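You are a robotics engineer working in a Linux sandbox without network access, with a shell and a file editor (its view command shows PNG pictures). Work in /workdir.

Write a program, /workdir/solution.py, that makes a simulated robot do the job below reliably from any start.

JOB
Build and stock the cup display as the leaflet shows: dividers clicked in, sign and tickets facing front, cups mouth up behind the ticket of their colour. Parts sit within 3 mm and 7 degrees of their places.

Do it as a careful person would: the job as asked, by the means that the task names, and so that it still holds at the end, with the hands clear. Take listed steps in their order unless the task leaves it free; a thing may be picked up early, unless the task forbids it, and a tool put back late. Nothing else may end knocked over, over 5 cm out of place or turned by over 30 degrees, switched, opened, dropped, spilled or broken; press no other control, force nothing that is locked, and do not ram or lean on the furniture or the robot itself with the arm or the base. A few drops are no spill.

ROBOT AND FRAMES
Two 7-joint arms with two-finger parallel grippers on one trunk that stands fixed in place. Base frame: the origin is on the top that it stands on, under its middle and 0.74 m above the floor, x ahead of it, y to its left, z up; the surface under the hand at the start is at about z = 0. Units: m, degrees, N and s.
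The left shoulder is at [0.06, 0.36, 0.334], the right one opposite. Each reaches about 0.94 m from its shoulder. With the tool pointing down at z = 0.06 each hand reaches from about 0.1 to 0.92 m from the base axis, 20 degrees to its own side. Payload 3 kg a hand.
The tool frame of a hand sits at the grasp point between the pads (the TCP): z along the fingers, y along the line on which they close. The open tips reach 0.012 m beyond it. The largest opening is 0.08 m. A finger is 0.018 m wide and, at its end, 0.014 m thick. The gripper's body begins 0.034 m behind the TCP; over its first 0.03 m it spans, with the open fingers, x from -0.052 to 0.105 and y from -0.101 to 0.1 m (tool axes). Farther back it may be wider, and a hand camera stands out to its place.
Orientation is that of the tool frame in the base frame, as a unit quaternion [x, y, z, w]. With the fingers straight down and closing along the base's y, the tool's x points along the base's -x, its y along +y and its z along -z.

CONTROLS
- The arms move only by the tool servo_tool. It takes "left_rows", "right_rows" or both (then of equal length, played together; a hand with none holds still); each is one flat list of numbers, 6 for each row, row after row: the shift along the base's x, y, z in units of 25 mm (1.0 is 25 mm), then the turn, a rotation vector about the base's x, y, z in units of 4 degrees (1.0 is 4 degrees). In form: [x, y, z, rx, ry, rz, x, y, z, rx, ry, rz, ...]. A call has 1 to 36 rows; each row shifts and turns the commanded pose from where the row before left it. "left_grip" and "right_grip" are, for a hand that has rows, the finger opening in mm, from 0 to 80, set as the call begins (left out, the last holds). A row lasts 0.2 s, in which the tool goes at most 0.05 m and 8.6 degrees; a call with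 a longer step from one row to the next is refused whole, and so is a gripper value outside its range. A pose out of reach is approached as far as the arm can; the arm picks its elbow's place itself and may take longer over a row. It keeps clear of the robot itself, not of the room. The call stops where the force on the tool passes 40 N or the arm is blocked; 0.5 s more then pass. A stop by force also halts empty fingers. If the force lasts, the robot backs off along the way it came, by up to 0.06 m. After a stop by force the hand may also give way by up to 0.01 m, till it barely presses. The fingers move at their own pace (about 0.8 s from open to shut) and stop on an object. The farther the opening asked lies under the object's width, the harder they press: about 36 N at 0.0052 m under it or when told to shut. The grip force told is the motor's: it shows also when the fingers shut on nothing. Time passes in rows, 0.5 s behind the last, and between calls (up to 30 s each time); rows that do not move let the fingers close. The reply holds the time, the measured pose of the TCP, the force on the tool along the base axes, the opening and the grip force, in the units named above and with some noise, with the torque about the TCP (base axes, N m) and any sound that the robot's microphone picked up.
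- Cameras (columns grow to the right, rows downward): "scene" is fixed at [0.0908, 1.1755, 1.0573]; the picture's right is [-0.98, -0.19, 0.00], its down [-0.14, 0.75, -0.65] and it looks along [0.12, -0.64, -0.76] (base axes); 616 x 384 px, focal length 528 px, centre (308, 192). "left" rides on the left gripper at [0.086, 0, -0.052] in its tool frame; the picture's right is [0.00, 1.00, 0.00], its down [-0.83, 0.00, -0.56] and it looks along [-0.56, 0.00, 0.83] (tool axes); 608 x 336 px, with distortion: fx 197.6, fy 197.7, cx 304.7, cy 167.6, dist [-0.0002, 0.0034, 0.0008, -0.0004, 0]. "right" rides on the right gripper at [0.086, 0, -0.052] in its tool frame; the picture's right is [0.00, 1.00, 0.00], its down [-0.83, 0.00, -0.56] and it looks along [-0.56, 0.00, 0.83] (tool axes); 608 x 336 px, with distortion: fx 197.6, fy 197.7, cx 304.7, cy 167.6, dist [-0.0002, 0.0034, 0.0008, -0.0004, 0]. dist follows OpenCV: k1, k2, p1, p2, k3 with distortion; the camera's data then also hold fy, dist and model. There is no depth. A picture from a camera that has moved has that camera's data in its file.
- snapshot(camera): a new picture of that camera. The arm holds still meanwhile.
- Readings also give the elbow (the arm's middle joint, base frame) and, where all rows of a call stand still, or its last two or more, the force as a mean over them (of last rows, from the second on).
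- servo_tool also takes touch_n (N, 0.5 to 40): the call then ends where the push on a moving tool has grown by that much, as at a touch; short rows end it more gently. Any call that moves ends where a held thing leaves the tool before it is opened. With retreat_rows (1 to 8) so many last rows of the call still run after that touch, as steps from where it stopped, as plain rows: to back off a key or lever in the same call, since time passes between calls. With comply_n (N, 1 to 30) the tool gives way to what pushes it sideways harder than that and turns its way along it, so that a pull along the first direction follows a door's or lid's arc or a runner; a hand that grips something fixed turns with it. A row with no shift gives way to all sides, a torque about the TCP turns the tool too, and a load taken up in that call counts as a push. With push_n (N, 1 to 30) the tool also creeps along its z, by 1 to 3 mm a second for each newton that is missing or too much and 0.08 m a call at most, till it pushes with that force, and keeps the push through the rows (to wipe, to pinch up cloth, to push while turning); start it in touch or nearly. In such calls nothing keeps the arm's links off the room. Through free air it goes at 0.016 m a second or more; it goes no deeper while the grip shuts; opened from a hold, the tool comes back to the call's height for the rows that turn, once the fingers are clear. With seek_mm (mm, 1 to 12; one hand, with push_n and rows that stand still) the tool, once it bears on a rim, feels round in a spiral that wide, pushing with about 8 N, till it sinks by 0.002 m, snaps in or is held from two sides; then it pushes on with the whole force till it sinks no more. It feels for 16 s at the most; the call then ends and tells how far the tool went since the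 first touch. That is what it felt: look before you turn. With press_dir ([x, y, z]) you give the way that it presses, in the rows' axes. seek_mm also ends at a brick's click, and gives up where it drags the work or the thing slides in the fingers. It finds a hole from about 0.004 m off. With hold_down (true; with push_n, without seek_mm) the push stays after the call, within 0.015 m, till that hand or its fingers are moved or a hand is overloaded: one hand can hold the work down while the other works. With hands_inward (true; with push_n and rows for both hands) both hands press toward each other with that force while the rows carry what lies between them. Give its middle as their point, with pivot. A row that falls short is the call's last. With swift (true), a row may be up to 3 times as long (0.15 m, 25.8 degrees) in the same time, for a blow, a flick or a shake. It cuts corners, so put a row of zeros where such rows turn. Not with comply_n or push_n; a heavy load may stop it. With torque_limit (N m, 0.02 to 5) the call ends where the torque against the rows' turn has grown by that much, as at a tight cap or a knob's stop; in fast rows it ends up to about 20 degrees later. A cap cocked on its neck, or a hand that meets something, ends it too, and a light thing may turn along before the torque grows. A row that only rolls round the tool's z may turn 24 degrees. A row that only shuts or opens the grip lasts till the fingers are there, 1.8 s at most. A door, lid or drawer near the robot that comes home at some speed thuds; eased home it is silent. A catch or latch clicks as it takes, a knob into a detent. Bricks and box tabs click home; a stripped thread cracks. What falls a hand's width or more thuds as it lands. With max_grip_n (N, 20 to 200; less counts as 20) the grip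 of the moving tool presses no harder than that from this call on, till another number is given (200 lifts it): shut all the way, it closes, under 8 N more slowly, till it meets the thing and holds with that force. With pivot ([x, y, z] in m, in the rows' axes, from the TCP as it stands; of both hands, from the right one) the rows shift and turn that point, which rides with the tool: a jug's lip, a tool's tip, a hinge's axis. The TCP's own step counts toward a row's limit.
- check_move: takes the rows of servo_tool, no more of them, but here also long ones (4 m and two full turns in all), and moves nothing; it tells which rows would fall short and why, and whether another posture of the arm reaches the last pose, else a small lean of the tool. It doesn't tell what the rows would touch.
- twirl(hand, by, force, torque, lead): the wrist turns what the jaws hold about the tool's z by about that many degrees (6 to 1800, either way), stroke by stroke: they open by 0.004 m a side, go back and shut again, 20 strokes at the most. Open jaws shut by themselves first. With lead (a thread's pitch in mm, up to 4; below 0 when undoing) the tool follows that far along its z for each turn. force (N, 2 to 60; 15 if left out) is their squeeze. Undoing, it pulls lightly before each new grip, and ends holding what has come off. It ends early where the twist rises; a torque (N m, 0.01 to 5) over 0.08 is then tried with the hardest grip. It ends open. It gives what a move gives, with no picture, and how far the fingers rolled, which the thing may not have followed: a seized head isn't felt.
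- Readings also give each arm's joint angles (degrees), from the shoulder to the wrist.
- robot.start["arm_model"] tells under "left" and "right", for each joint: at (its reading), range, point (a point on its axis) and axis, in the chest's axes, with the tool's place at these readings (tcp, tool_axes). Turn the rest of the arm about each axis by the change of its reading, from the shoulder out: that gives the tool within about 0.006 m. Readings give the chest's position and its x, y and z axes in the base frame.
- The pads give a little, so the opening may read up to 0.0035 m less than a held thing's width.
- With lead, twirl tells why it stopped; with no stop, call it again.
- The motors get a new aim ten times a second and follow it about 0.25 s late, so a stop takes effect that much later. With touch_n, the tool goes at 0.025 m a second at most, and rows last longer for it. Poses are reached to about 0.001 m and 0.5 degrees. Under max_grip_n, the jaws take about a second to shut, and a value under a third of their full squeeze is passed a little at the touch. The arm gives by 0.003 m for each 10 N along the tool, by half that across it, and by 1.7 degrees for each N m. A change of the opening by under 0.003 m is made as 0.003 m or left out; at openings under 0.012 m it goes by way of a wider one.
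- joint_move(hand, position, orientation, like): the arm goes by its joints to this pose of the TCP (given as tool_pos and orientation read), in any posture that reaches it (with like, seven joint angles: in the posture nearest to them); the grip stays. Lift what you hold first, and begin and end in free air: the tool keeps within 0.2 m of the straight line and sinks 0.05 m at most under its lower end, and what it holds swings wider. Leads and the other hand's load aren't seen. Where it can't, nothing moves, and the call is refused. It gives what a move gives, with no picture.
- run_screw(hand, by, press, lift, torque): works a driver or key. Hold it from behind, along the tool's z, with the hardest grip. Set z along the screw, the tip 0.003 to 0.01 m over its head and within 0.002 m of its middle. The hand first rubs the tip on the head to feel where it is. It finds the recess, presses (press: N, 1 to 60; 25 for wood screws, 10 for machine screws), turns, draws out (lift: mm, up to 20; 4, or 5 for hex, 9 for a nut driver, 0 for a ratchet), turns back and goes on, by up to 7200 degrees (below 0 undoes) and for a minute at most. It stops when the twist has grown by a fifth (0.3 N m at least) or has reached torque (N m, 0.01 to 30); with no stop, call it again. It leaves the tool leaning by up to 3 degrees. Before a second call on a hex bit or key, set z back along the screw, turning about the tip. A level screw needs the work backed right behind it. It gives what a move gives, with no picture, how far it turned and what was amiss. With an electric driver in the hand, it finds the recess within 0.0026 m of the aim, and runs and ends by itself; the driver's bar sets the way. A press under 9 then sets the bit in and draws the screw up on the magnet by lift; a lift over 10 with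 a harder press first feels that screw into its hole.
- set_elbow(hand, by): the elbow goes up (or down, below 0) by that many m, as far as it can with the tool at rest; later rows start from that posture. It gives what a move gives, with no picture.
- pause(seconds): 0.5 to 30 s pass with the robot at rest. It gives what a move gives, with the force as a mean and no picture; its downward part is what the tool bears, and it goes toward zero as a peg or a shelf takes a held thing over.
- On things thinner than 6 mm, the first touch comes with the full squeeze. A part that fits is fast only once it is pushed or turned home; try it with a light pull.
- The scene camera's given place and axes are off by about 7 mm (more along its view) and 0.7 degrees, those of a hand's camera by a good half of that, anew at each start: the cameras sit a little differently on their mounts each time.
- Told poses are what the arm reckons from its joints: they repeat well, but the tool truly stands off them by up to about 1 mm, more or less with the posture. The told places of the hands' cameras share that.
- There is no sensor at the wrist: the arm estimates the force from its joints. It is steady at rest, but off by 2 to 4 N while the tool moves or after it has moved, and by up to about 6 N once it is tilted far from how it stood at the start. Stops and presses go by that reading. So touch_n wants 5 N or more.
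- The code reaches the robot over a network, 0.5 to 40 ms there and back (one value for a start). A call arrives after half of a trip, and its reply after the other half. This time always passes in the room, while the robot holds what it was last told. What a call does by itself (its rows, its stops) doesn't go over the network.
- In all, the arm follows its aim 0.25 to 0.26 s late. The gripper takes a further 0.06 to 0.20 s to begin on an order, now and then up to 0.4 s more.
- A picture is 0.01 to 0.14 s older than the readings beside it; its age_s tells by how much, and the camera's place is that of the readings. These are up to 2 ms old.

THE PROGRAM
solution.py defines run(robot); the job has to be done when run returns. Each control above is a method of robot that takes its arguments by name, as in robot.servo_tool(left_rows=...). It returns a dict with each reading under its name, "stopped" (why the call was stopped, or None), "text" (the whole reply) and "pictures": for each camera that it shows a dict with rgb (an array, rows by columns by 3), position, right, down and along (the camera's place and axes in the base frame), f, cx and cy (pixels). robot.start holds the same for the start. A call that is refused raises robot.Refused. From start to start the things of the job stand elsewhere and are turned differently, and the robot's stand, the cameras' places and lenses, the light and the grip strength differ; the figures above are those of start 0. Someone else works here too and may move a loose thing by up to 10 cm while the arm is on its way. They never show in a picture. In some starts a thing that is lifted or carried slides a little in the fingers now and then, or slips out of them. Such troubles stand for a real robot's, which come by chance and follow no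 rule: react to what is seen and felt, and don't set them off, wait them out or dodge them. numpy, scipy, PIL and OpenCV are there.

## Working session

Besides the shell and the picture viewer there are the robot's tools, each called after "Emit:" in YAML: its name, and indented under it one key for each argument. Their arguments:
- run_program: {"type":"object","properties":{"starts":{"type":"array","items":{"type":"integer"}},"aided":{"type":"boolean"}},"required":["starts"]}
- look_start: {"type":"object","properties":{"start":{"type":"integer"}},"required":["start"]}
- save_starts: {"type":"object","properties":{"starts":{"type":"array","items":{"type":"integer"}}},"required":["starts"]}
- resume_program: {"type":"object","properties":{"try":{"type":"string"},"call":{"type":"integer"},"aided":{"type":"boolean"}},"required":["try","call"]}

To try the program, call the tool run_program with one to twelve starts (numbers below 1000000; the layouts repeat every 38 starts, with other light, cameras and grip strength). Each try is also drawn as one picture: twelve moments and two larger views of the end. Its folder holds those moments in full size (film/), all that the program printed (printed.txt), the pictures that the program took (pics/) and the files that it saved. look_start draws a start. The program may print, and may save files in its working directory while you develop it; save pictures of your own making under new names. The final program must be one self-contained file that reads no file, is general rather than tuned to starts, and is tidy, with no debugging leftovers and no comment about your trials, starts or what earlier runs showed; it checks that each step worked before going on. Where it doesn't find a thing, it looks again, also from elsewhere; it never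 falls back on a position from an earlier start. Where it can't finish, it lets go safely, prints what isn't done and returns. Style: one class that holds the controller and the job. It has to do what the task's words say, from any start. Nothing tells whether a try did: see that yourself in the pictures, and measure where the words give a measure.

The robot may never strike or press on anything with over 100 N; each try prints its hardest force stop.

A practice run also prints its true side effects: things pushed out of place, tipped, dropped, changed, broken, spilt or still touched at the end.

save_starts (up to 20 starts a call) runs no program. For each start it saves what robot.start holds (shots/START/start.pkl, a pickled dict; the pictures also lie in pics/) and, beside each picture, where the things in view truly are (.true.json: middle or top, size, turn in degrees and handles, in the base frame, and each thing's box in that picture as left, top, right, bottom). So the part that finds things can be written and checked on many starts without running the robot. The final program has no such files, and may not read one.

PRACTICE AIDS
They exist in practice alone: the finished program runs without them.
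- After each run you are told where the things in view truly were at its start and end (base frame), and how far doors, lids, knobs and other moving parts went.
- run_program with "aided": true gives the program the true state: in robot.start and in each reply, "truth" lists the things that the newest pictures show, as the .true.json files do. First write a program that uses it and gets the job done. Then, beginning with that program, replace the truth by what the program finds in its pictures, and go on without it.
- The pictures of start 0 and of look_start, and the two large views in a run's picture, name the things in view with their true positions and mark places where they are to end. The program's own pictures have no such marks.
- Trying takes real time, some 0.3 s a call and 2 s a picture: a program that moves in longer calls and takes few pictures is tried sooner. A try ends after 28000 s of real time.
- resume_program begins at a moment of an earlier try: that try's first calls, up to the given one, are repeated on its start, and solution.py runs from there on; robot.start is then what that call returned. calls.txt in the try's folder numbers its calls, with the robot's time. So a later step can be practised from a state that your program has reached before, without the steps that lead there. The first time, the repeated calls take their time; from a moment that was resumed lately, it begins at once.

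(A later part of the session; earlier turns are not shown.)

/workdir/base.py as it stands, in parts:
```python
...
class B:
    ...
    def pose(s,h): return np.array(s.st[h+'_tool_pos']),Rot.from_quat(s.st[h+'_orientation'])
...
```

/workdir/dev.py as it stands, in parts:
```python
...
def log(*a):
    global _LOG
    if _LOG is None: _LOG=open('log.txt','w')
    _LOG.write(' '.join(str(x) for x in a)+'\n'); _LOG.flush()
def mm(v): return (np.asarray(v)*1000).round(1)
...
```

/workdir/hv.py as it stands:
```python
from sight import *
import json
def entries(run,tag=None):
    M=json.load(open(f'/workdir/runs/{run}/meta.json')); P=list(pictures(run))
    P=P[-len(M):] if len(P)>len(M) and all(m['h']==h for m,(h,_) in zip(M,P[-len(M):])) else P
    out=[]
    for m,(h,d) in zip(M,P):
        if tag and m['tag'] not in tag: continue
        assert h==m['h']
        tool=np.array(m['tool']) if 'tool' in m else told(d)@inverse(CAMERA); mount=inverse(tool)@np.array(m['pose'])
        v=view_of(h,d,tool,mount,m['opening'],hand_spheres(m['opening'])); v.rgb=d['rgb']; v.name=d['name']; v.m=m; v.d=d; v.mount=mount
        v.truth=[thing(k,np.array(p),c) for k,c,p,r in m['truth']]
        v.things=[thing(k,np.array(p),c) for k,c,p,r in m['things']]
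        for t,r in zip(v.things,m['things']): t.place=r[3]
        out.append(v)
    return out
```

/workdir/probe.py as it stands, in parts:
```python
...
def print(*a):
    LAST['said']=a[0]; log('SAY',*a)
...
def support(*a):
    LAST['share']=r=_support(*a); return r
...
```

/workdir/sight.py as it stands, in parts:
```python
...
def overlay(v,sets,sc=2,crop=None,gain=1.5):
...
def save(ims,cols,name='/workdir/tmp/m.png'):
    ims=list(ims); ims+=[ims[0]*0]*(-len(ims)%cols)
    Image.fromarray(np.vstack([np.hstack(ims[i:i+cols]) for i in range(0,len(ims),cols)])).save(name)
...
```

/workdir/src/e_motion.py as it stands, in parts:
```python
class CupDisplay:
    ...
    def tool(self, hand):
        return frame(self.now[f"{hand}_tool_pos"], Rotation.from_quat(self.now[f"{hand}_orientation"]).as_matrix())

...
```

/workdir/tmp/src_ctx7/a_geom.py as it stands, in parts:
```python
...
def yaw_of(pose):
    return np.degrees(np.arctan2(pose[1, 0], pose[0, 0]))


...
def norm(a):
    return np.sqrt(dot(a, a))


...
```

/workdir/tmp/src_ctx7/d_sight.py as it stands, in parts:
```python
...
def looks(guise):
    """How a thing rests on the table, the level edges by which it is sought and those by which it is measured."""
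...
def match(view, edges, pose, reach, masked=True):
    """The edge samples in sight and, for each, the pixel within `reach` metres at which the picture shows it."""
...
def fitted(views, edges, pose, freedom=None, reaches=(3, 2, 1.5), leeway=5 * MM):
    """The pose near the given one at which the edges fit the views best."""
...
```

```bash
cd /workdir && for s in 40 43 45 47 48 51 53 54 55 57 58; do echo "== $s"; grep -v '^  !' runs/036_start$s/log.txt | sed 's/np.float64//g; s/array//g' | awk '/r\] cup/{p=$0; sub(/.*r\] cup /,"",p)} /seen cup/{s=$3} /feel/{f=$4} /placed cup/{print p,"| seen",s,"z",f,"|",$3,$5,$7,$8,$9,$10}' | sed 's/  */ /g; s/side0//; s/op15//; s/w3//' ; done | cut -c1-170
```

```text
== 40
red [335.7 57.8] r  lean8 at[-7,26,29]  to [266.8 400.3]  c0.7 | seen [0.6,-0.6,0.0] z 4.1 | [0.2,0.4,0.0] t0 [ 0.1 -0. 0.
yellow [452.9 155.4] r  lean8 at[-7,26,29]  to [266.8 330.3]  c0.5 | seen [0.1,-0.2,0.0] z 3.7 | [0.2,0.3,0.0] t0 [ 0.2 -0. 0.
green [317.7 145.2] r  lean8 at[-7,26,29]  to [266.9 260.3]  c0.5 | seen [0.9,0.1,0.0] z 3.1 | [0.2,0.3,0.0] t0 [-0.6 -0.2 0. ]
red [561.8 87.1] l  lean8 at[7,-26,29]  to [336.8 400.4]  c1.4 | seen [0.5,-0.3,0.0] z 2.9 | [-0.4,-0.2,0.0] t0 [ 0.4 -0. 0.
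yellow [329.4 -43.2] r  lean8 at[-7,26,29]  to [336.8 330.4]  c0.9 | seen [-0.0,-0.4,0.0] z 3.6 | [-0.6,-0.2,0.0] t0 [-0.3 -0.2 0. ]
green [460. 19.6] r  lean8 at[-7,26,29]  to [336.9 260.4]  c0.6 | seen [0.2,-0.1,0.0] z 3.5 | [0.3,0.3,0.0] t0 [-0.5 -0.5 0. ]
== 43
red [ 350.2 -139.3] r  lean8 at[-7,26,29]  to [266.8 200.3]  c1.0 | seen [0.1,-0.2,0.0] z 3.0 | [0.1,0.3,0.0] t0 [-0. 0.2 0. ]
yellow [456.5 -14.5] r  lean8 at[-7,26,29]  to [266.9 130.3]  c0.5 | seen [0.4,-0.1,0.0] z 2.8 | [0.7,-0.7,0.0] t0 [ 0.8 -0.3 0.
green [ 523.7 -125.4] l  lean8 at[-7,26,29]  to [267.1 60.3]  c0.9 | seen [0.2,-0.5,0.0] z 2.8 | [-3.5,-3.3,0.0] t0 [-3.8 -3.3 0. ]
green [266.1 65.2] l  lean8 at[-7,26,29]  to [267.1 60.3]  c0.6 | seen [0.2,-0.1,0.0] z 3.2 | [0.3,0.1,0.0] t0 [0.2 0.2 0. ]
red [ 441.3 -257.3] l  lean8 at[-7,26,29]  to [336.8 200.4]  c0.9 | seen [-0.7,-0.5,0.0] z 4.2 | [0.8,-0.4,0.0] t0 [0.8 0. 0. ]
yellow [ 345.5 -268.9] l  lean8 at[-7,26,29]  to [336.9 130.5]  c0.7 | seen [-0.6,-0.3,0.0] z 3.1 | [0.4,0.3,0.0] t0 [0.5 0. 0. ]
green [350.2 -51.4] l  lean8 at[-7,26,29]  to [337.1 60.5]  c0.5 | seen [-0.3,-0.6,0.0] z 3.2 | [-0.4,-0.4,0.0] t0 [-0.1 -0.7 0. ]
== 45
red [ 324.8 -230.9] l  lean8 at[-7,26,29]  to [267.4 99.9]  c0.9 | seen [-0.4,-0.3,0.0] z 3.4 | [1.5,-0.7,0.0] t0 [0.6 0.1 0. ]
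yellow [ 433.5 -335.9] l  lean8 at[-7,26,29]  to [267.4 29.9]  c0.7 | seen [-0.7,-0.4,0.0] z 3.1 | [0.6,-1.2,0.0] t0 [ 0.5 -0.5 0.
green [ 440.4 -242.6] l  lean8 at[-7,26,29]  to [267.4 -40.1]  c0.5 | seen [-1.0,0.4,0.0] z 2.9 | [0.6,-1.2,0.0] t0 [ 0.3 -0.5 0.
red [ 544. -242.4] l  lean8 at[-7,26,29]  to [337.4 99.9]  c0.6 | seen [-0.6,-0.0,0.0] z 3.3 | [1.5,-0.7,0.0] t0 [ 0.4 -0.3 0.
yellow [ 477.5 -124.5] l  lean8 at[-7,26,29]  to [337.4 29.9]  c0.4 | seen [-0.2,0.3,0.0] z 3.0 | [1.0,0.2,0.0] t0 [0.3 0.5 0. ]
green [ 359.8 -136.2] l  lean8 at[-7,26,29]  to [337.4 -40.1]  c0.4 | seen [-0.1,-0.2,0.0] z 3.0 | [1.0,0.2,0.0] t0 [-0. 0.2 0. ]
== 47
red [ 364.6 -141. ] r  lean8 at[-7,26,29]  to [266.8 199.8]  c0.9 | seen [0.4,-0.1,0.0] z 3.1 | [0.2,-0.7,0.0] t0 [ 0.5 -0.4 0.
yellow [ 341.3 -230.3] r  lean8 at[26,7,29]  to [266.8 129.8]  c0.9 | seen [-0.1,-0.3,0.0] z 3.1 | [-0.8,0.2,0.0] t0 [-0.5 0.5 0. ]
green [ 446.2 -145.4] l  lean8 at[-7,26,29]  to [266.9 59.8]  c0.9 | seen [0.3,-0.4,0.0] z 3.1 | [-0.2,-0.0,0.0] t0 [-0.3 0. 0. ]
red [ 543.5 -172.8] l  lean8 at[-7,26,29]  to [336.8 199.9]  c0.8 | seen [0.7,-0.4,0.0] z 3.1 | [0.3,-0.7,0.0] t0 [ 0.7 -0.9 0.
yellow [463.7 -43.7] l  lean8 at[-7,26,29]  to [336.8 129.9]  c0.6 | seen [0.4,-0.1,0.0] z 3.7 | [-0.1,0.1,0.0] t0 [-0.4 0. 0. ]
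green [349.5 -51.7] l  lean8 at[-7,26,29]  to [336.9 59.9]  c0.5 | seen [0.2,-0.6,0.0] z 3.1 | [-0.5,-1.3,0.0] t0 [-0.5 -1.3 0. ]
== 48
red [439.5 54.3] l  lean31 at[7,-26,29]  to [267.2 499.3]  c2.2 | seen [0.5,0.5,0.0] z 3.0 | [-3.1,0.8,0.0] t0 [-3.1 0.2 0. ]
red [265.5 496.7] l  lean31 at[7,-26,29]  to [267.2 499.3]  c2.3 | seen [0.1,0.6,0.0] z 3.0 | [-1.2,-0.4,0.0] t0 [-1.3 -1.3 0. ]
yellow [508.2 354. ] r  lean17 at[7,-26,29]  to [267.3 429.3]  c1.7 | seen [0.3,1.0,0.0] z 3.9 | [1.8,0.2,0.0] t0 [2.1 0.1 0. ]
green [475.1 254.8] r  lean8 at[-7,26,29]  to [267.3 359.3]  c0.4 | seen [-0.1,-0.3,0.0] z 2.9 | [-0.4,-0.7,0.0] t0 [-0.2 -0.9 0. ]
red [353.5 159.2] l  lean8 at[19,-19,29]  to [337.2 499.3]  c1.4 | seen [0.9,0.5,0.0] z 3.6 | [0.1,0.7,0.0] t0 [-0. -0.3 0. ]
yellow [348.2 57.8] l  lean8 at[26,-7,29]  to [337.3 429.3]  c1.3 | seen [1.3,0.3,0.0] z 3.1 | [-1.8,-0.5,0.0] t0 [-1.8 0.1 0. ]
green [350.2 247.8] r  lean8 at[-7,26,29]  to [337.3 359.3]  c1.0 | seen [-0.0,-0.7,0.0] z 3.0 | [-0.4,-0.6,0.0] t0 [0.3 0.1 0. ]
== 51
red [ 552.1 -318.2] r  lean8 at[-7,26,29]  to [267.1 100.5]  c0.7 | seen [0.2,-1.7,0.0] z 3.3 | [-0.9,0.5,0.0] t0 [-1. -0.1 0. ]
yellow [ 424.7 -338.8] l  lean8 at[-7,26,29]  to [267.3 30.5]  c0.9 | seen [-0.6,-0.7,0.0] z 2.9 | [0.6,-0.0,0.0] t0 [ 0.5 -0. 0.
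green [ 546.1 -197. ] l  lean8 at[-7,26,29]  to [267.5 -39.5]  c0.5 | seen [-0.4,-1.0,0.0] z 2.9 | [1.1,-1.0,0.0] t0 [ 0.7 -1. 0.
red [ 333.8 -323.8] l  lean8 at[-7,26,29]  to [337.1 100.7]  c0.8 | seen [-0.7,-1.3,0.0] z 3.4 | [1.1,-0.6,0.0] t0 [ 0.7 -0.2 0.
yellow [ 443.7 -153.2] l  lean8 at[-7,26,29]  to [337.3 30.7]  c0.5 | seen [-0.1,-0.3,0.0] z 3.0 | [1.6,0.6,0.0] t0 [0.8 0.1 0. ]
green [ 350. -152.5] l  lean8 at[-7,26,29]  to [337.5 -39.3]  c0.4 | seen [-0.2,-0.4,0.0] z 3.0 | [0.8,-0.1,0.0] t0 [ 0. -0.1 0.
== 53
red [553. 132.2] l  lean17 at[-26,-7,29]  to [266.4 500.2]  c2.8 | seen [1.6,0.1,0.0] z 3.5 | [0.7,-0.5,0.0] t0 [ 0.4 -0.3 0.
yellow [478.6 285.9] r  lean17 at[7,-26,29]  to [266.6 430.2]  c1.6 | seen [0.5,0.5,0.0] z 2.5 | [2.6,1.0,0.0] t0 [0.6 0.4 0. ]
green [328.1 238.3] r  lean8 at[-7,26,29]  to [266.8 360.2]  c0.4 | seen [-0.3,0.9,0.0] z 2.1 | [-1.2,-1.6,0.0] t0 [-1.3 -1. 0. ]
red [349.6 160.7] l  lean8 at[19,-19,29]  to [336.4 500.4]  c1.4 | seen [0.8,-0.6,0.0] z 3.8 | [-0.0,0.7,0.0] t0 [0.1 0.7 0. ]
yellow [416.8 56.3] l  lean8 at[-19,-19,29]  to [336.6 430.4]  c1.3 | seen [0.3,-0.8,0.0] z 3.1 | [-0.6,0.2,0.0] t0 [0.2 0.3 0. ]
green [437. 189.1] r  lean8 at[-7,26,29]  to [336.8 360.4]  c1.0 | seen [0.4,-0.5,0.0] z 2.4 | [-0.6,-0.1,0.0] t0 [0.6 0.2 0. ]
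== 54
red [525.6 22. ] r  lean8 at[-7,26,29]  to [266.6 400.2]  c0.8 | seen [0.9,-0.0,0.0] z 4.0 | [0.8,0.9,0.0] t0 [0.3 0.4 0. ]
yellow [358.5 -60.6] r  lean8 at[-7,26,29]  to [266.7 330.2]  c0.8 | seen [0.1,-0.3,0.0] z 4.2 | [0.0,0.3,0.0] t0 [-0.4 0.1 0. ]
green [349.3 148.3] r  lean8 at[-7,26,29]  to [266.8 260.2]  c0.5 | seen [0.5,-0.2,0.0] z 2.8 | [-0.8,-0.3,0.0] t0 [-0.8 -0.8 0. ]
red [278.9 117.6] r  lean17 at[-7,26,29]  to [336.6 400.3]  c1.2 | seen [1.0,0.2,0.0] z 3.7 | [-1.8,1.7,0.0] t0 [-1.8 0.3 0. ]
yellow [458.7 168.5] r  lean8 at[-7,26,29]  to [336.7 330.3]  c0.5 | seen [0.4,-0.3,0.0] z 3.2 | [0.1,0.4,0.0] t0 [ 0.5 -0.7 0.
green [435.2 33. ] r  lean8 at[-7,26,29]  to [336.8 260.3]  c0.6 | seen [0.5,0.1,0.0] z 3.4 | [-0.7,-0.2,0.0] t0 [-0.6 -1. 0. ]
== 55
red [ 439.1 -236.5] r  lean8 at[-7,26,29]  to [267.3 200. ]  c0.8 | seen [-0.2,-0.0,0.0] z 3.2 | [-1.2,0.1,0.0] t0 [-1. -0.1 0. ]
yellow [ 275.3 -217.6] l  lean8 at[19,19,29]  to [267.3 130. ]  c1.3 | seen [-1.3,0.5,0.0] z 2.8 | [-0.6,-1.1,0.0] t0 [ 0.9 -0.7 0.
green [ 447.4 -111.3] l  lean8 at[-7,26,29]  to [267.3 60. ]  c0.6 | seen [-2.0,-0.4,0.0] z 2.8 | [-0.2,-1.6,0.0] t0 [-0.4 0.2 0. ]
red [251.3 -50.4] l  lean8 at[-7,26,29]  to [337.3 200. ]  c1.0 | seen [-1.4,0.4,0.0] z 2.8 | [0.7,-1.1,0.0] t0 [ 0.4 -0.2 0.
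yellow [448.7 -11.4] l  lean8 at[-7,26,29]  to [337.3 130. ]  c0.6 | seen [-1.2,0.0,0.0] z 3.1 | [0.7,-1.1,0.0] t0 [ 0.5 -0.5 0.
green [350. -52.1] l  lean8 at[-7,26,29]  to [337.3 60. ]  c0.5 | seen [-1.7,-0.4,0.0] z 3.0 | [-0.2,-1.6,0.0] t0 [ 0.1 -0.8 0.
== 57
red [ 450.2 -233.8] r  lean8 at[-7,26,29]  to [266.5 199.8]  c0.9 | seen [0.8,0.2,0.0] z 2.9 | [0.5,0.2,0.0] t0 [-0.8 -0.3 0. ]
yellow [447.2 8.2] r  lean8 at[-7,26,29]  to [266.4 129.8]  c0.6 | seen [0.9,0.4,0.0] z 3.6 | [-1.7,-1.5,0.0] t0 [-0.9 -1.7 0. ]
green [349.3 -52.7] l  lean8 at[-7,26,29]  to [266.4 59.8]  c1.0 | seen [0.9,0.0,0.0] z 3.8 | [0.9,0.0,0.0] t0 [-0.2 -0.1 0. ]
red [ 355.1 -142.7] l  lean8 at[-7,26,29]  to [336.5 199.8]  c0.8 | seen [1.2,-0.1,0.0] z 3.6 | [-0.3,-1.9,0.0] t0 [ 0.1 -2.2 0.
yellow [ 353.1 -232.2] l  lean8 at[-7,26,29]  to [336.4 129.8]  c0.7 | seen [0.8,-0.4,0.0] z 4.0 | [0.4,0.9,0.0] t0 [-0.5 0.2 0. ]
green [ 447. -112.9] l  lean8 at[-7,26,29]  to [336.4 59.8]  c0.5 | seen [1.2,0.4,0.0] z 3.3 | [0.9,0.0,0.0] t0 [ 0.6 -0.2 0.
red [333.8 200.7] r  lean8 at[-7,26,29]  to [336.5 199.8]  c0.7 | seen [-2.0,0.6,0.0] z 2.7 | [-1.3,-0.1,0.0] t0 [-0.1 -0.6 0. ]
== 58
red [355. 57.9] r  lean8 at[-7,26,29]  to [266.6 399.8]  c0.7 | seen [1.3,-0.2,0.0] z 3.1 | [-0.3,0.3,0.0] t0 [-0.2 -0.4 0. ]
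yellow [353.7 -40.2] r  lean8 at[-7,26,29]  to [266.6 329.8]  c0.7 | seen [0.4,0.3,0.0] z 2.5 | [0.5,0.8,0.0] t0 [ 0.6 -0.1 0.
green [349.3 148. ] r  lean8 at[-7,26,29]  to [266.6 259.8]  c0.5 | seen [1.0,-0.2,0.0] z 3.2 | [0.2,-0.6,0.0] t0 [-0. -0.5 0. ]
red [515.8 -69. ] l  lean8 at[19,19,29]  to [336.6 399.8]  c1.5 | seen [0.6,-0.5,0.0] z 3.3 | [0.0,0.4,0.0] t0 [-0.3 0.5 0. ]
yellow [448.4 169.2] r  lean8 at[-7,26,29]  to [336.6 329.8]  c0.9 | seen [0.7,-0.2,0.0] z 3.3 | [1.0,-0.1,0.0] t0 [ 1.5 -0.4 0.
green [559.1 126.7] r  lean8 at[-7,26,29]  to [336.6 259.8]  c0.6 | seen [1.1,-0.5,0.0] z 3.0 | [1.0,-0.1,0.0] t0 [ 0.4 -0.4 0.
```

```bash
cd /workdir && sed 's/np.float64//g; s/array//g' runs/036_start48/log.txt | grep -A14 'SAY Setback: the ticket jams' | cut -c1-170; cat > tmp/v1.py <<'EOF'
from hv import *
V=entries('036_start48',['look_again']); ims=[]
for v in V:
    t=[t for t in v.things if t.kind=='ticket' and t.colour=='green' and abs(t.pose[2,3]-.018)<.001]
    if t and norm(t[0].pose[:2,3]-v.tool[:2,3])<.03 and len(ims)<4:
        e=looks('green ticket').edges; p=fitted([v],e,t[0].pose,None,(6,4,3,2,1.5)); print(v.name,support([v],e,t[0].pose),support([v],e,p),mm(p[:3,3]),mm(t[0].pose[:3,3]),yaw_of(p)); ims.append(overlay(v,[(e,t[0].pose)],3,(200,140)))
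save(ims,2)
EOF
python3 tmp/v1.py
```

```text
SAY Setback: the ticket jams in its slot.
  RECOVER 561s Setback: the ticket jams in its slot.  [('r', ([202.6, 364.7,  52.7]), (51.4))]
    feel True left 2.7 [(0.3, 6)]
    missing []
[595s 816r] ticket green [302.2 250. ] r w52 lean20 at[0,0,17] op64 to [204.3 359.2] side-1 c2.6
SAY Setback: a ticket is no longer where it was.
  RECOVER 610s Setback: a ticket is no longer where it was.  [('r', ([302. , 250.2,  95.4]), (64.3))]
    missing []
[629s 854r] ticket green [302.  248.7] r w52 lean15 at[0,0,17] op64 to [204.3 359.2] side-1 c2.8
SAY Setback: a ticket is no longer where it was.
  RECOVER 646s Setback: a ticket is no longer where it was.  [('r', ([302. , 248.6,  95.1]), (64.3))]
    missing []
[664s 892r] ticket green [302.3 248.8] r w52 lean25 at[0,0,20] op64 to [204.3 359.2] side-1 c2.8
SAY Setback: a ticket is no longer where it was.
  RECOVER 680s Setback: a ticket is no longer where it was.  [('r', ([302.2, 248.7,  98.2]), (64.3))]
422_right.png (np.float64(0.023269566974067867), np.float64(1741.2417208639506)) (np.float64(0.04148744727321734), np.float64(3089.891688353528)) [302.  250.9  18. ] [302.2 250.   18. ] 90.7694669445365
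447_right.png (np.float64(0.0731184097575265), np.float64(4791.698333670292)) (np.float64(0.2524079281903748), np.float64(14320.333100207317)) [294.6 250.1  18. ] [302.  248.7  18. ] 90.48495163608004
472_right.png (np.float64(0.037596348361948556), np.float64(3091.668656007649)) (np.float64(0.04879596137975874), np.float64(4137.603600423445)) [303.6 248.6  18. ] [302.3 248.8  18. ] 90.97206024236289
497_right.png (np.float64(0.16524773861255565), np.float64(8937.345040017746)) (np.float64(0.25351181127330114), np.float64(13449.75773760625)) [300.9 249.4  18. ] [302.  248.8  18. ] 89.82941998611388
```

View /workdir/tmp/m.png

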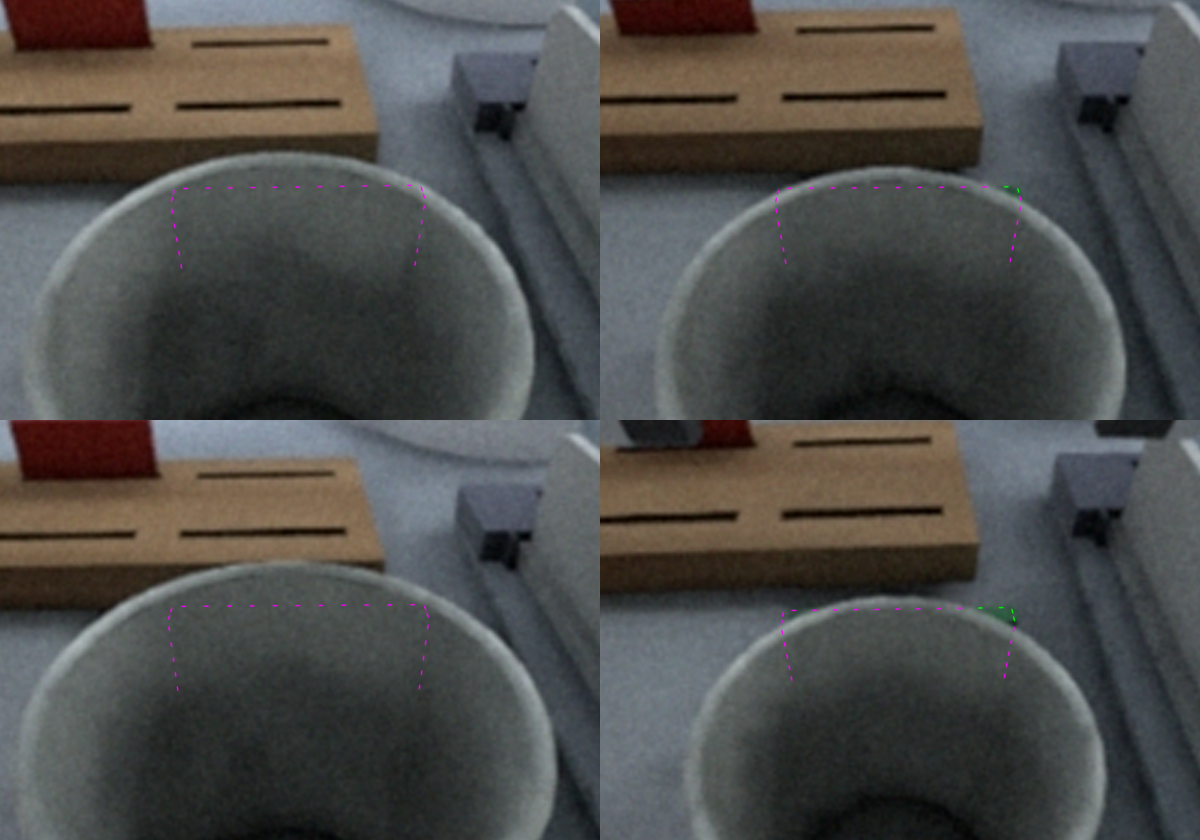

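```bash
cd /workdir && cat > ins.py <<'EOF'
import re,sys,glob,numpy as np
rows=[]
for f in sorted(glob.glob(f'/workdir/runs/{sys.argv[1]}*/log.txt')):
    cur=None
    for l in open(f):
        l=l.replace('np.float64','')
        m=re.match(r'\[\d+s \d+r\] (\w+) .*? ([lr]) w(\d+) lean(\d+) at(\S+) .*to \[(.*?)\] side(-?\d)',l)
        if m: cur=dict(run=f.split('/')[-2][4:],kind=m[1],h=m[2],w=int(m[3]),lean=m[4],at=m[5],side=m[7],F=[],A=[],end=''); rows.append(cur)
        elif cur is not None:
            m=re.match(r'\s+(feel|along) (True|False) \[(.*?)\](.*)',l)
            if m: (cur['F'] if m[1]=='feel' else cur['A']).append((m[2][0],[float(x) for x in m[3].split()],m[4].strip()))
            if l.startswith('  placed'): cur['end']=' '.join(l.split()[2:5]); cur=None
            elif l.startswith('SAY'): cur['end']=l[13:-1]; cur=None
for r in rows:
    if r['kind'] in sys.argv[2:] and r['A']: print(r['run'][5:],r['kind'][0],r['h'],r['w'],'L'+r['lean'],r['side'],'rim',r['F'][0][0],r['F'][0][1][2],'n',len(r['F'])-2,r['F'][-2][1],'al',r['A'][-1][1],'end',r['F'][-1][0],r['F'][-1][1],r['end'][:24])
EOF
python3 ins.py 036 ticket | sed 's/, / /g'; python3 ins.py 036 stop | sed 's/, / /g' | head -34
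```

```text
40 t r 52 L0 -1 rim T 1.1 n 1 [-3.0 -0.2 4.7] al [0.7 0.2 4.5] end F [0.4 -0.5 6.8] [-0.3,-0.1,0.0] y-0 t0
40 t r 52 L25 1 rim F 0.8 n 1 [-2.9 -0.9 4.8] al [0.3 -0.9 5.0] end T [0.7 -0.4 2.7] the ticket jams in its s
40 t r 52 L20 1 rim T 0.3 n 1 [-3.8 -0.7 4.7] al [0.3 -0.7 3.9] end F [0.6 -0.7 6.5] [0.7,-0.2,0.0] y-0 t0
40 t r 52 L20 -1 rim F 0.2 n 1 [-2.5 -0.2 4.2] al [0.6 -0.2 4.5] end F [0.5 0.1 7.6] [-0.3,-0.2,0.0] y-0 t0
43 t r 52 L0 -1 rim T 1.5 n 1 [-3.2 -0.3 4.6] al [0.7 -0.2 4.9] end F [0.8 -0.1 6.1] [-0.1,-0.2,0.0] y-0 t0
43 t r 52 L0 -1 rim T -2.1 n 1 [-2.8 -0.4 4.4] al [2.9 -0.1 3.3] end F [0.9 0.5 7.4] [-1.1,-0.1,0.0] y-0 t0
45 t l 52 L0 1 rim T 1.2 n 1 [-2.9 -0.7 4.2] al [0.5 -0.8 4.6] end T [0.4 -0.3 6.4] [0.1,0.4,0.0] y-0 t0
45 t l 52 L25 1 rim T 1.7 n 3 [-3.9 -1.9 4.0] al [0.9 -1.8 3.6] end F [0.8 -1.3 6.5] [0.1,0.4,0.0] y-0 t0
45 t l 52 L20 1 rim T 0.6 n 1 [-3.3 0.2 4.7] al [0.8 0.2 4.2] end F [0.8 0.0 6.9] [0.1,0.4,0.0] y-0 t0
47 t l 52 L0 -1 rim T 1.4 n 1 [-3.1 -0.6 4.1] al [0.3 -0.2 4.4] end F [0.0 -0.6 6.9] [0.2,-0.2,0.0] y-0 t0
47 t r 52 L0 -1 rim T 1.3 n 1 [-3.2 -0.8 3.8] al [0.6 -0.9 3.5] end F [0.3 -0.7 6.7] [0.2,-0.2,0.0] y-0 t0
47 t r 52 L30 -1 rim T 1.1 n 1 [-2.9 -0.3 4.2] al [1.1 -0.3 3.8] end T [0.8 -0.3 3.9] the ticket jams in its s
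47 t r 52 L0 -1 rim T 0.9 n 1 [-2.4 0.5 4.0] al [1.1 0.6 4.5] end F [0.8 0.8 6.5] [0.2,-0.1,0.0] y-0 t0
48 t r 52 L25 1 rim F 1.7 n 2 [-3.2 1.6 1.8] al [5.6 1.0 1.6] end T [5.3 1.8 1.4] the ticket jams in its s
51 t l 52 L0 1 rim F 1.7 n 1 [-2.6 0.4 4.8] al [1.1 0.3 4.7] end F [1.1 0.3 7.2] [0.7,0.5,0.0] y-0 t0
51 t l 52 L10 1 rim T 1.2 n 1 [-3.7 -0.5 3.4] al [1.1 -0.5 3.2] end F [0.8 -0.3 7.2] [0.7,0.3,0.0] y-0 t0
51 t l 52 L20 1 rim T 0.5 n 1 [-3.8 -0.1 4.2] al [1.5 -0.6 4.5] end F [1.2 -0.0 6.5] [0.7,0.1,0.0] y-0 t0
53 t r 52 L25 1 rim T 1.4 n 5 [-3.4 -2.7 3.5] al [-0.7 -2.7 3.9] end F [-0.7 -2.7 6.7] [-1.0,-1.2,0.0] y-0 t0
53 t l 52 L10 1 rim T 1.2 n 1 [-3.9 -0.5 3.6] al [-1.2 -0.6 3.3] end F [-0.9 0.4 7.3] [-0.0,-1.4,0.0] y-0 t0
53 t l 52 L10 -1 rim T 0.9 n 1 [-3.7 -0.1 4.6] al [1.3 -0.4 5.0] end F [1.3 -0.5 5.4] the ticket jams in its s
53 t l 52 L0 1 rim T 0.5 n 1 [-3.3 -0.7 4.1] al [-0.1 -0.5 4.3] end F [-0.7 -0.3 7.0] [-0.0,-0.6,0.0] y-0 t0
54 t r 52 L10 -1 rim T 1.6 n 1 [-2.7 -0.6 4.2] al [0.7 -0.3 3.9] end F [1.0 -0.3 8.2] [-1.1,-0.2,0.0] y-0 t0
54 t r 52 L25 1 rim T -3.2 n 1 [-3.7 -0.5 5.0] al [0.2 -0.4 4.6] end F [0.2 -0.3 6.9] [-0.1,-0.3,0.0] y-0 t0
54 t r 52 L20 -1 rim F 0.4 n 1 [-2.4 0.5 4.3] al [0.4 0.1 4.9] end F [0.4 0.3 7.1] [-0.1,-0.4,0.0] y-0 t0
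55 t l 52 L0 -1 rim T 2.0 n 1 [-3.6 -0.4 4.2] al [0.7 -0.7 4.5] end F [0.7 0.1 5.8] [-0.0,0.3,0.0] y0 t0
55 t l 52 L30 -1 rim T 1.3 n 1 [-3.1 -0.8 4.0] al [0.9 -0.9 3.9] end T [1.4 -0.6 3.9] the ticket jams in its s
55 t r 52 L0 -1 rim T 1.2 n 1 [-3.3 1.1 3.8] al [1.2 1.1 4.1] end F [0.8 0.5 5.7] [-1.0,0.3,0.0] y0 t0
55 t r 52 L0 -1 rim T 1.1 n 2 [-4.4 -0.6 3.5] al [1.3 -0.6 3.8] end T [1.0 1.1 3.9] the ticket jams in its s
55 t r 52 L10 -1 rim T 1.4 n 1 [-3.2 0.5 4.4] al [1.3 0.4 3.7] end F [1.2 -0.2 7.7] [-1.0,0.3,0.0] y0 t0
57 t l 52 L0 -1 rim T 1.2 n 1 [-3.1 0.0 3.3] al [0.7 -0.4 3.9] end F [0.6 0.0 6.7] [-0.8,-0.6,0.0] y0 t0
58 t r 52 L0 -1 rim T 1.8 n 1 [-3.2 -0.3 5.0] al [0.3 -0.4 3.7] end F [0.3 -0.4 7.3] [0.1,-0.4,0.0] y0 t0
58 t r 52 L25 1 rim T 1.6 n 3 [-3.3 -1.4 4.2] al [0.7 -1.3 4.3] end T [0.8 -1.5 3.8] the ticket jams in its s
58 t r 52 L20 1 rim T 1.2 n 3 [-3.5 -2.0 3.8] al [0.8 -2.0 4.6] end F [0.6 -2.0 6.0] [0.1,-0.4,0.0] y0 t0
58 t r 52 L20 -1 rim F 0.9 n 1 [-2.7 -1.0 3.7] al [0.1 -1.6 4.6] end T [-0.4 1.7 0.6] the ticket jams in its s
58 t r 52 L15 -1 rim F 1.3 n 1 [-2.5 -1.0 4.1] al [0.5 -0.5 4.8] end F [-0.1 -0.5 6.4] [0.1,-0.4,0.0] y0 t0
40 s r 5 L0 -1 rim T 1.0 n 1 [-2.6 0.3 4.3] al [0.4 0.7 3.4] end T [0.3 0.3 11.7] [-0.3,-0.1,0.0] y-0 t0
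40 s r 52 L25 1 rim T 1.3 n 1 [-3.0 0.1 4.3] al [0.4 0.0 4.7] end F [0.3 -0.3 7.6] [-0.3,-0.2,0.0] y-0 t0
40 s r 52 L15 -1 rim T -0.2 n 1 [-3.1 0.2 4.5] al [0.2 -0.4 3.6] end T [0.0 -0.1 6.7] [-0.3,-0.2,0.0] y-0 t0
43 s r 5 L0 -1 rim T 0.8 n 1 [-3.4 -0.3 4.9] al [0.5 -0.0 4.1] end T [0.2 -0.3 11.6] [-0.2,-0.2,0.0] y-0 t0
43 s r 5 L12 1 rim T 1.1 n 1 [-3.9 0.1 4.5] al [0.5 -0.0 5.2] end T [0.1 -0.1 11.5] [-0.2,-0.1,0.0] y-0 t0
43 s l 5 L0 -1 rim T 0.8 n 1 [-3.5 0.1 3.7] al [0.9 -0.0 4.2] end T [0.7 0.4 9.9] [-0.2,-0.9,0.0] y-0 t0
45 s l 5 L12 -1 rim T 0.4 n 1 [-3.0 0.2 4.2] al [-0.1 0.4 4.5] end T [-0.2 -0.2 11.7] [0.1,0.4,0.0] y-0 t0
45 s l 5 L0 1 rim T 1.0 n 1 [-3.5 -0.2 4.3] al [1.2 -0.2 4.0] end T [0.9 -0.4 11.9] [0.1,0.4,0.0] y-0 t0
45 s l 5 L12 1 rim T 1.1 n 1 [-2.9 -0.3 3.8] al [1.6 -0.1 3.4] end T [1.4 0.2 11.5] [0.1,0.4,0.0] y-0 t0
47 s l 5 L0 -1 rim T 1.4 n 1 [-3.5 0.1 4.3] al [1.0 -0.0 4.1] end T [1.0 -0.5 11.4] [0.2,-0.2,0.0] y-0 t0
47 s r 5 L12 1 rim T 0.8 n 1 [-3.5 -0.1 4.3] al [0.0 -0.2 4.7] end T [-0.1 -0.1 11.9] [0.2,-0.2,0.0] y-0 t0
47 s l 5 L12 -1 rim T 0.9 n 1 [-2.9 0.1 4.2] al [-0.1 -0.1 4.4] end T [-0.2 -0.5 11.8] [0.2,-0.1,0.0] y-0 t0
48 s l 5 L0 1 rim T 0.6 n 1 [-3.1 -0.6 4.7] al [1.1 -0.5 4.7] end T [0.7 0.2 11.7] [0.7,0.2,0.0] y-0 t0
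48 s l 52 L35 -1 rim T 0.1 n 3 [-3.6 -1.7 4.4] al [0.6 -1.8 4.1] end F [0.4 -1.8 6.2] [0.7,0.3,0.0] y-0 t0
48 s r 52 L10 -1 rim F 0.6 n 1 [-2.7 0.3 4.9] al [0.4 0.4 3.9] end F [0.3 -0.4 8.0] [-0.3,-0.7,0.0] y-0 t0
51 s l 5 L12 -1 rim T 0.8 n 1 [-3.2 -0.1 4.4] al [-0.4 0.1 4.5] end T [-0.6 -0.1 11.9] [-0.4,0.1,0.0] y-0 t0
51 s l 5 L0 -1 rim T 0.7 n 1 [-3.7 -0.4 4.5] al [0.7 -0.3 4.8] end T [0.7 -0.1 11.8] [-0.4,0.3,0.0] y-0 t0
51 s l 5 L0 1 rim T 0.9 n 1 [-4.3 0.1 4.5] al [0.9 -0.0 4.9] end T [0.6 -0.2 11.6] [0.6,0.5,0.0] y-0 t0
53 s r 52 L25 1 rim T 1.1 n 1 [-3.7 -0.9 4.4] al [-0.4 -0.8 4.1] end F [-0.6 -0.8 5.6] [-0.1,-1.2,0.0] y-0 t0
53 s l 52 L35 1 rim F 1.3 n 1 [-2.9 -0.8 4.1] al [0.3 -0.8 5.0] end F [0.0 -0.3 5.7] [-0.1,-1.4,0.0] y-0 t0
53 s l 5 L0 1 rim T 1.1 n 1 [-3.6 -0.2 4.1] al [-0.1 -0.1 4.0] end T [-0.2 -0.1 10.5] [-0.1,-0.6,0.0] y-0 t0
54 s r 5 L0 -1 rim T 0.7 n 1 [-2.4 0.2 4.3] al [0.9 0.0 3.8] end T [0.8 0.2 12.0] [-0.1,-0.2,0.0] y-0 t0
54 s r 52 L25 1 rim F 1.1 n 1 [-2.4 -0.1 4.8] al [0.4 -0.0 5.3] end F [-0.1 -0.1 6.4] [-0.1,-0.3,0.0] y-0 t0
54 s r 52 L15 -1 rim T 0.3 n 1 [-2.4 0.1 4.6] al [0.5 0.3 3.7] end F [-0.2 0.2 6.2] [-0.1,-0.4,0.0] y-0 t0
55 s l 5 L0 -1 rim T 0.7 n 1 [-3.4 0.1 4.0] al [0.7 0.0 4.2] end T [0.8 0.0 11.7] [-0.0,0.3,0.0] y0 t0
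55 s l 5 L24 -1 rim T 0.7 n 1 [-2.9 -0.3 4.2] al [-0.0 -0.2 4.3] end T [-0.2 -0.1 12.1] [-1.0,0.3,0.0] y0 t0
55 s l 5 L0 -1 rim T 0.7 n 1 [-3.2 -0.8 4.4] al [1.1 -0.9 4.7] end T [0.7 -0.4 11.6] [-0.0,0.3,0.0] y0 t0
57 s r 5 L12 -1 rim F 0.5 n 1 [-1.9 0.4 4.7] al [1.3 -0.2 4.4] end T [1.1 0.0 12.3] [-0.8,-0.5,0.0] y0 t0
57 s r 5 L24 -1 rim F 1.2 n 1 [-1.9 0.0 4.7] al [1.4 -0.1 4.8] end T [1.1 0.0 12.3] [-0.8,-0.6,0.0] y0 t0
57 s l 5 L0 -1 rim T 0.5 n 1 [-2.5 -0.4 3.9] al [-0.4 -0.4 4.1] end T [-0.5 -0.1 11.9] [-0.8,-0.6,0.0] y0 t0
58 s r 5 L0 -1 rim F 1.2 n 1 [-2.4 0.0 5.2] al [1.0 -0.2 4.3] end T [0.9 -0.1 12.8] [0.1,-0.4,0.0] y0 t0
58 s r 52 L15 1 rim F 0.8 n 1 [-2.5 0.0 4.5] al [0.4 -0.2 5.0] end F [0.4 0.1 6.7] [0.1,-0.4,0.0] y0 t0
58 s r 52 L15 -1 rim F 1.2 n 1 [-2.1 0.3 4.7] al [-0.0 0.3 4.5] end F [0.0 0.3 7.4] [0.1,-0.4,0.0] y0 t0
```

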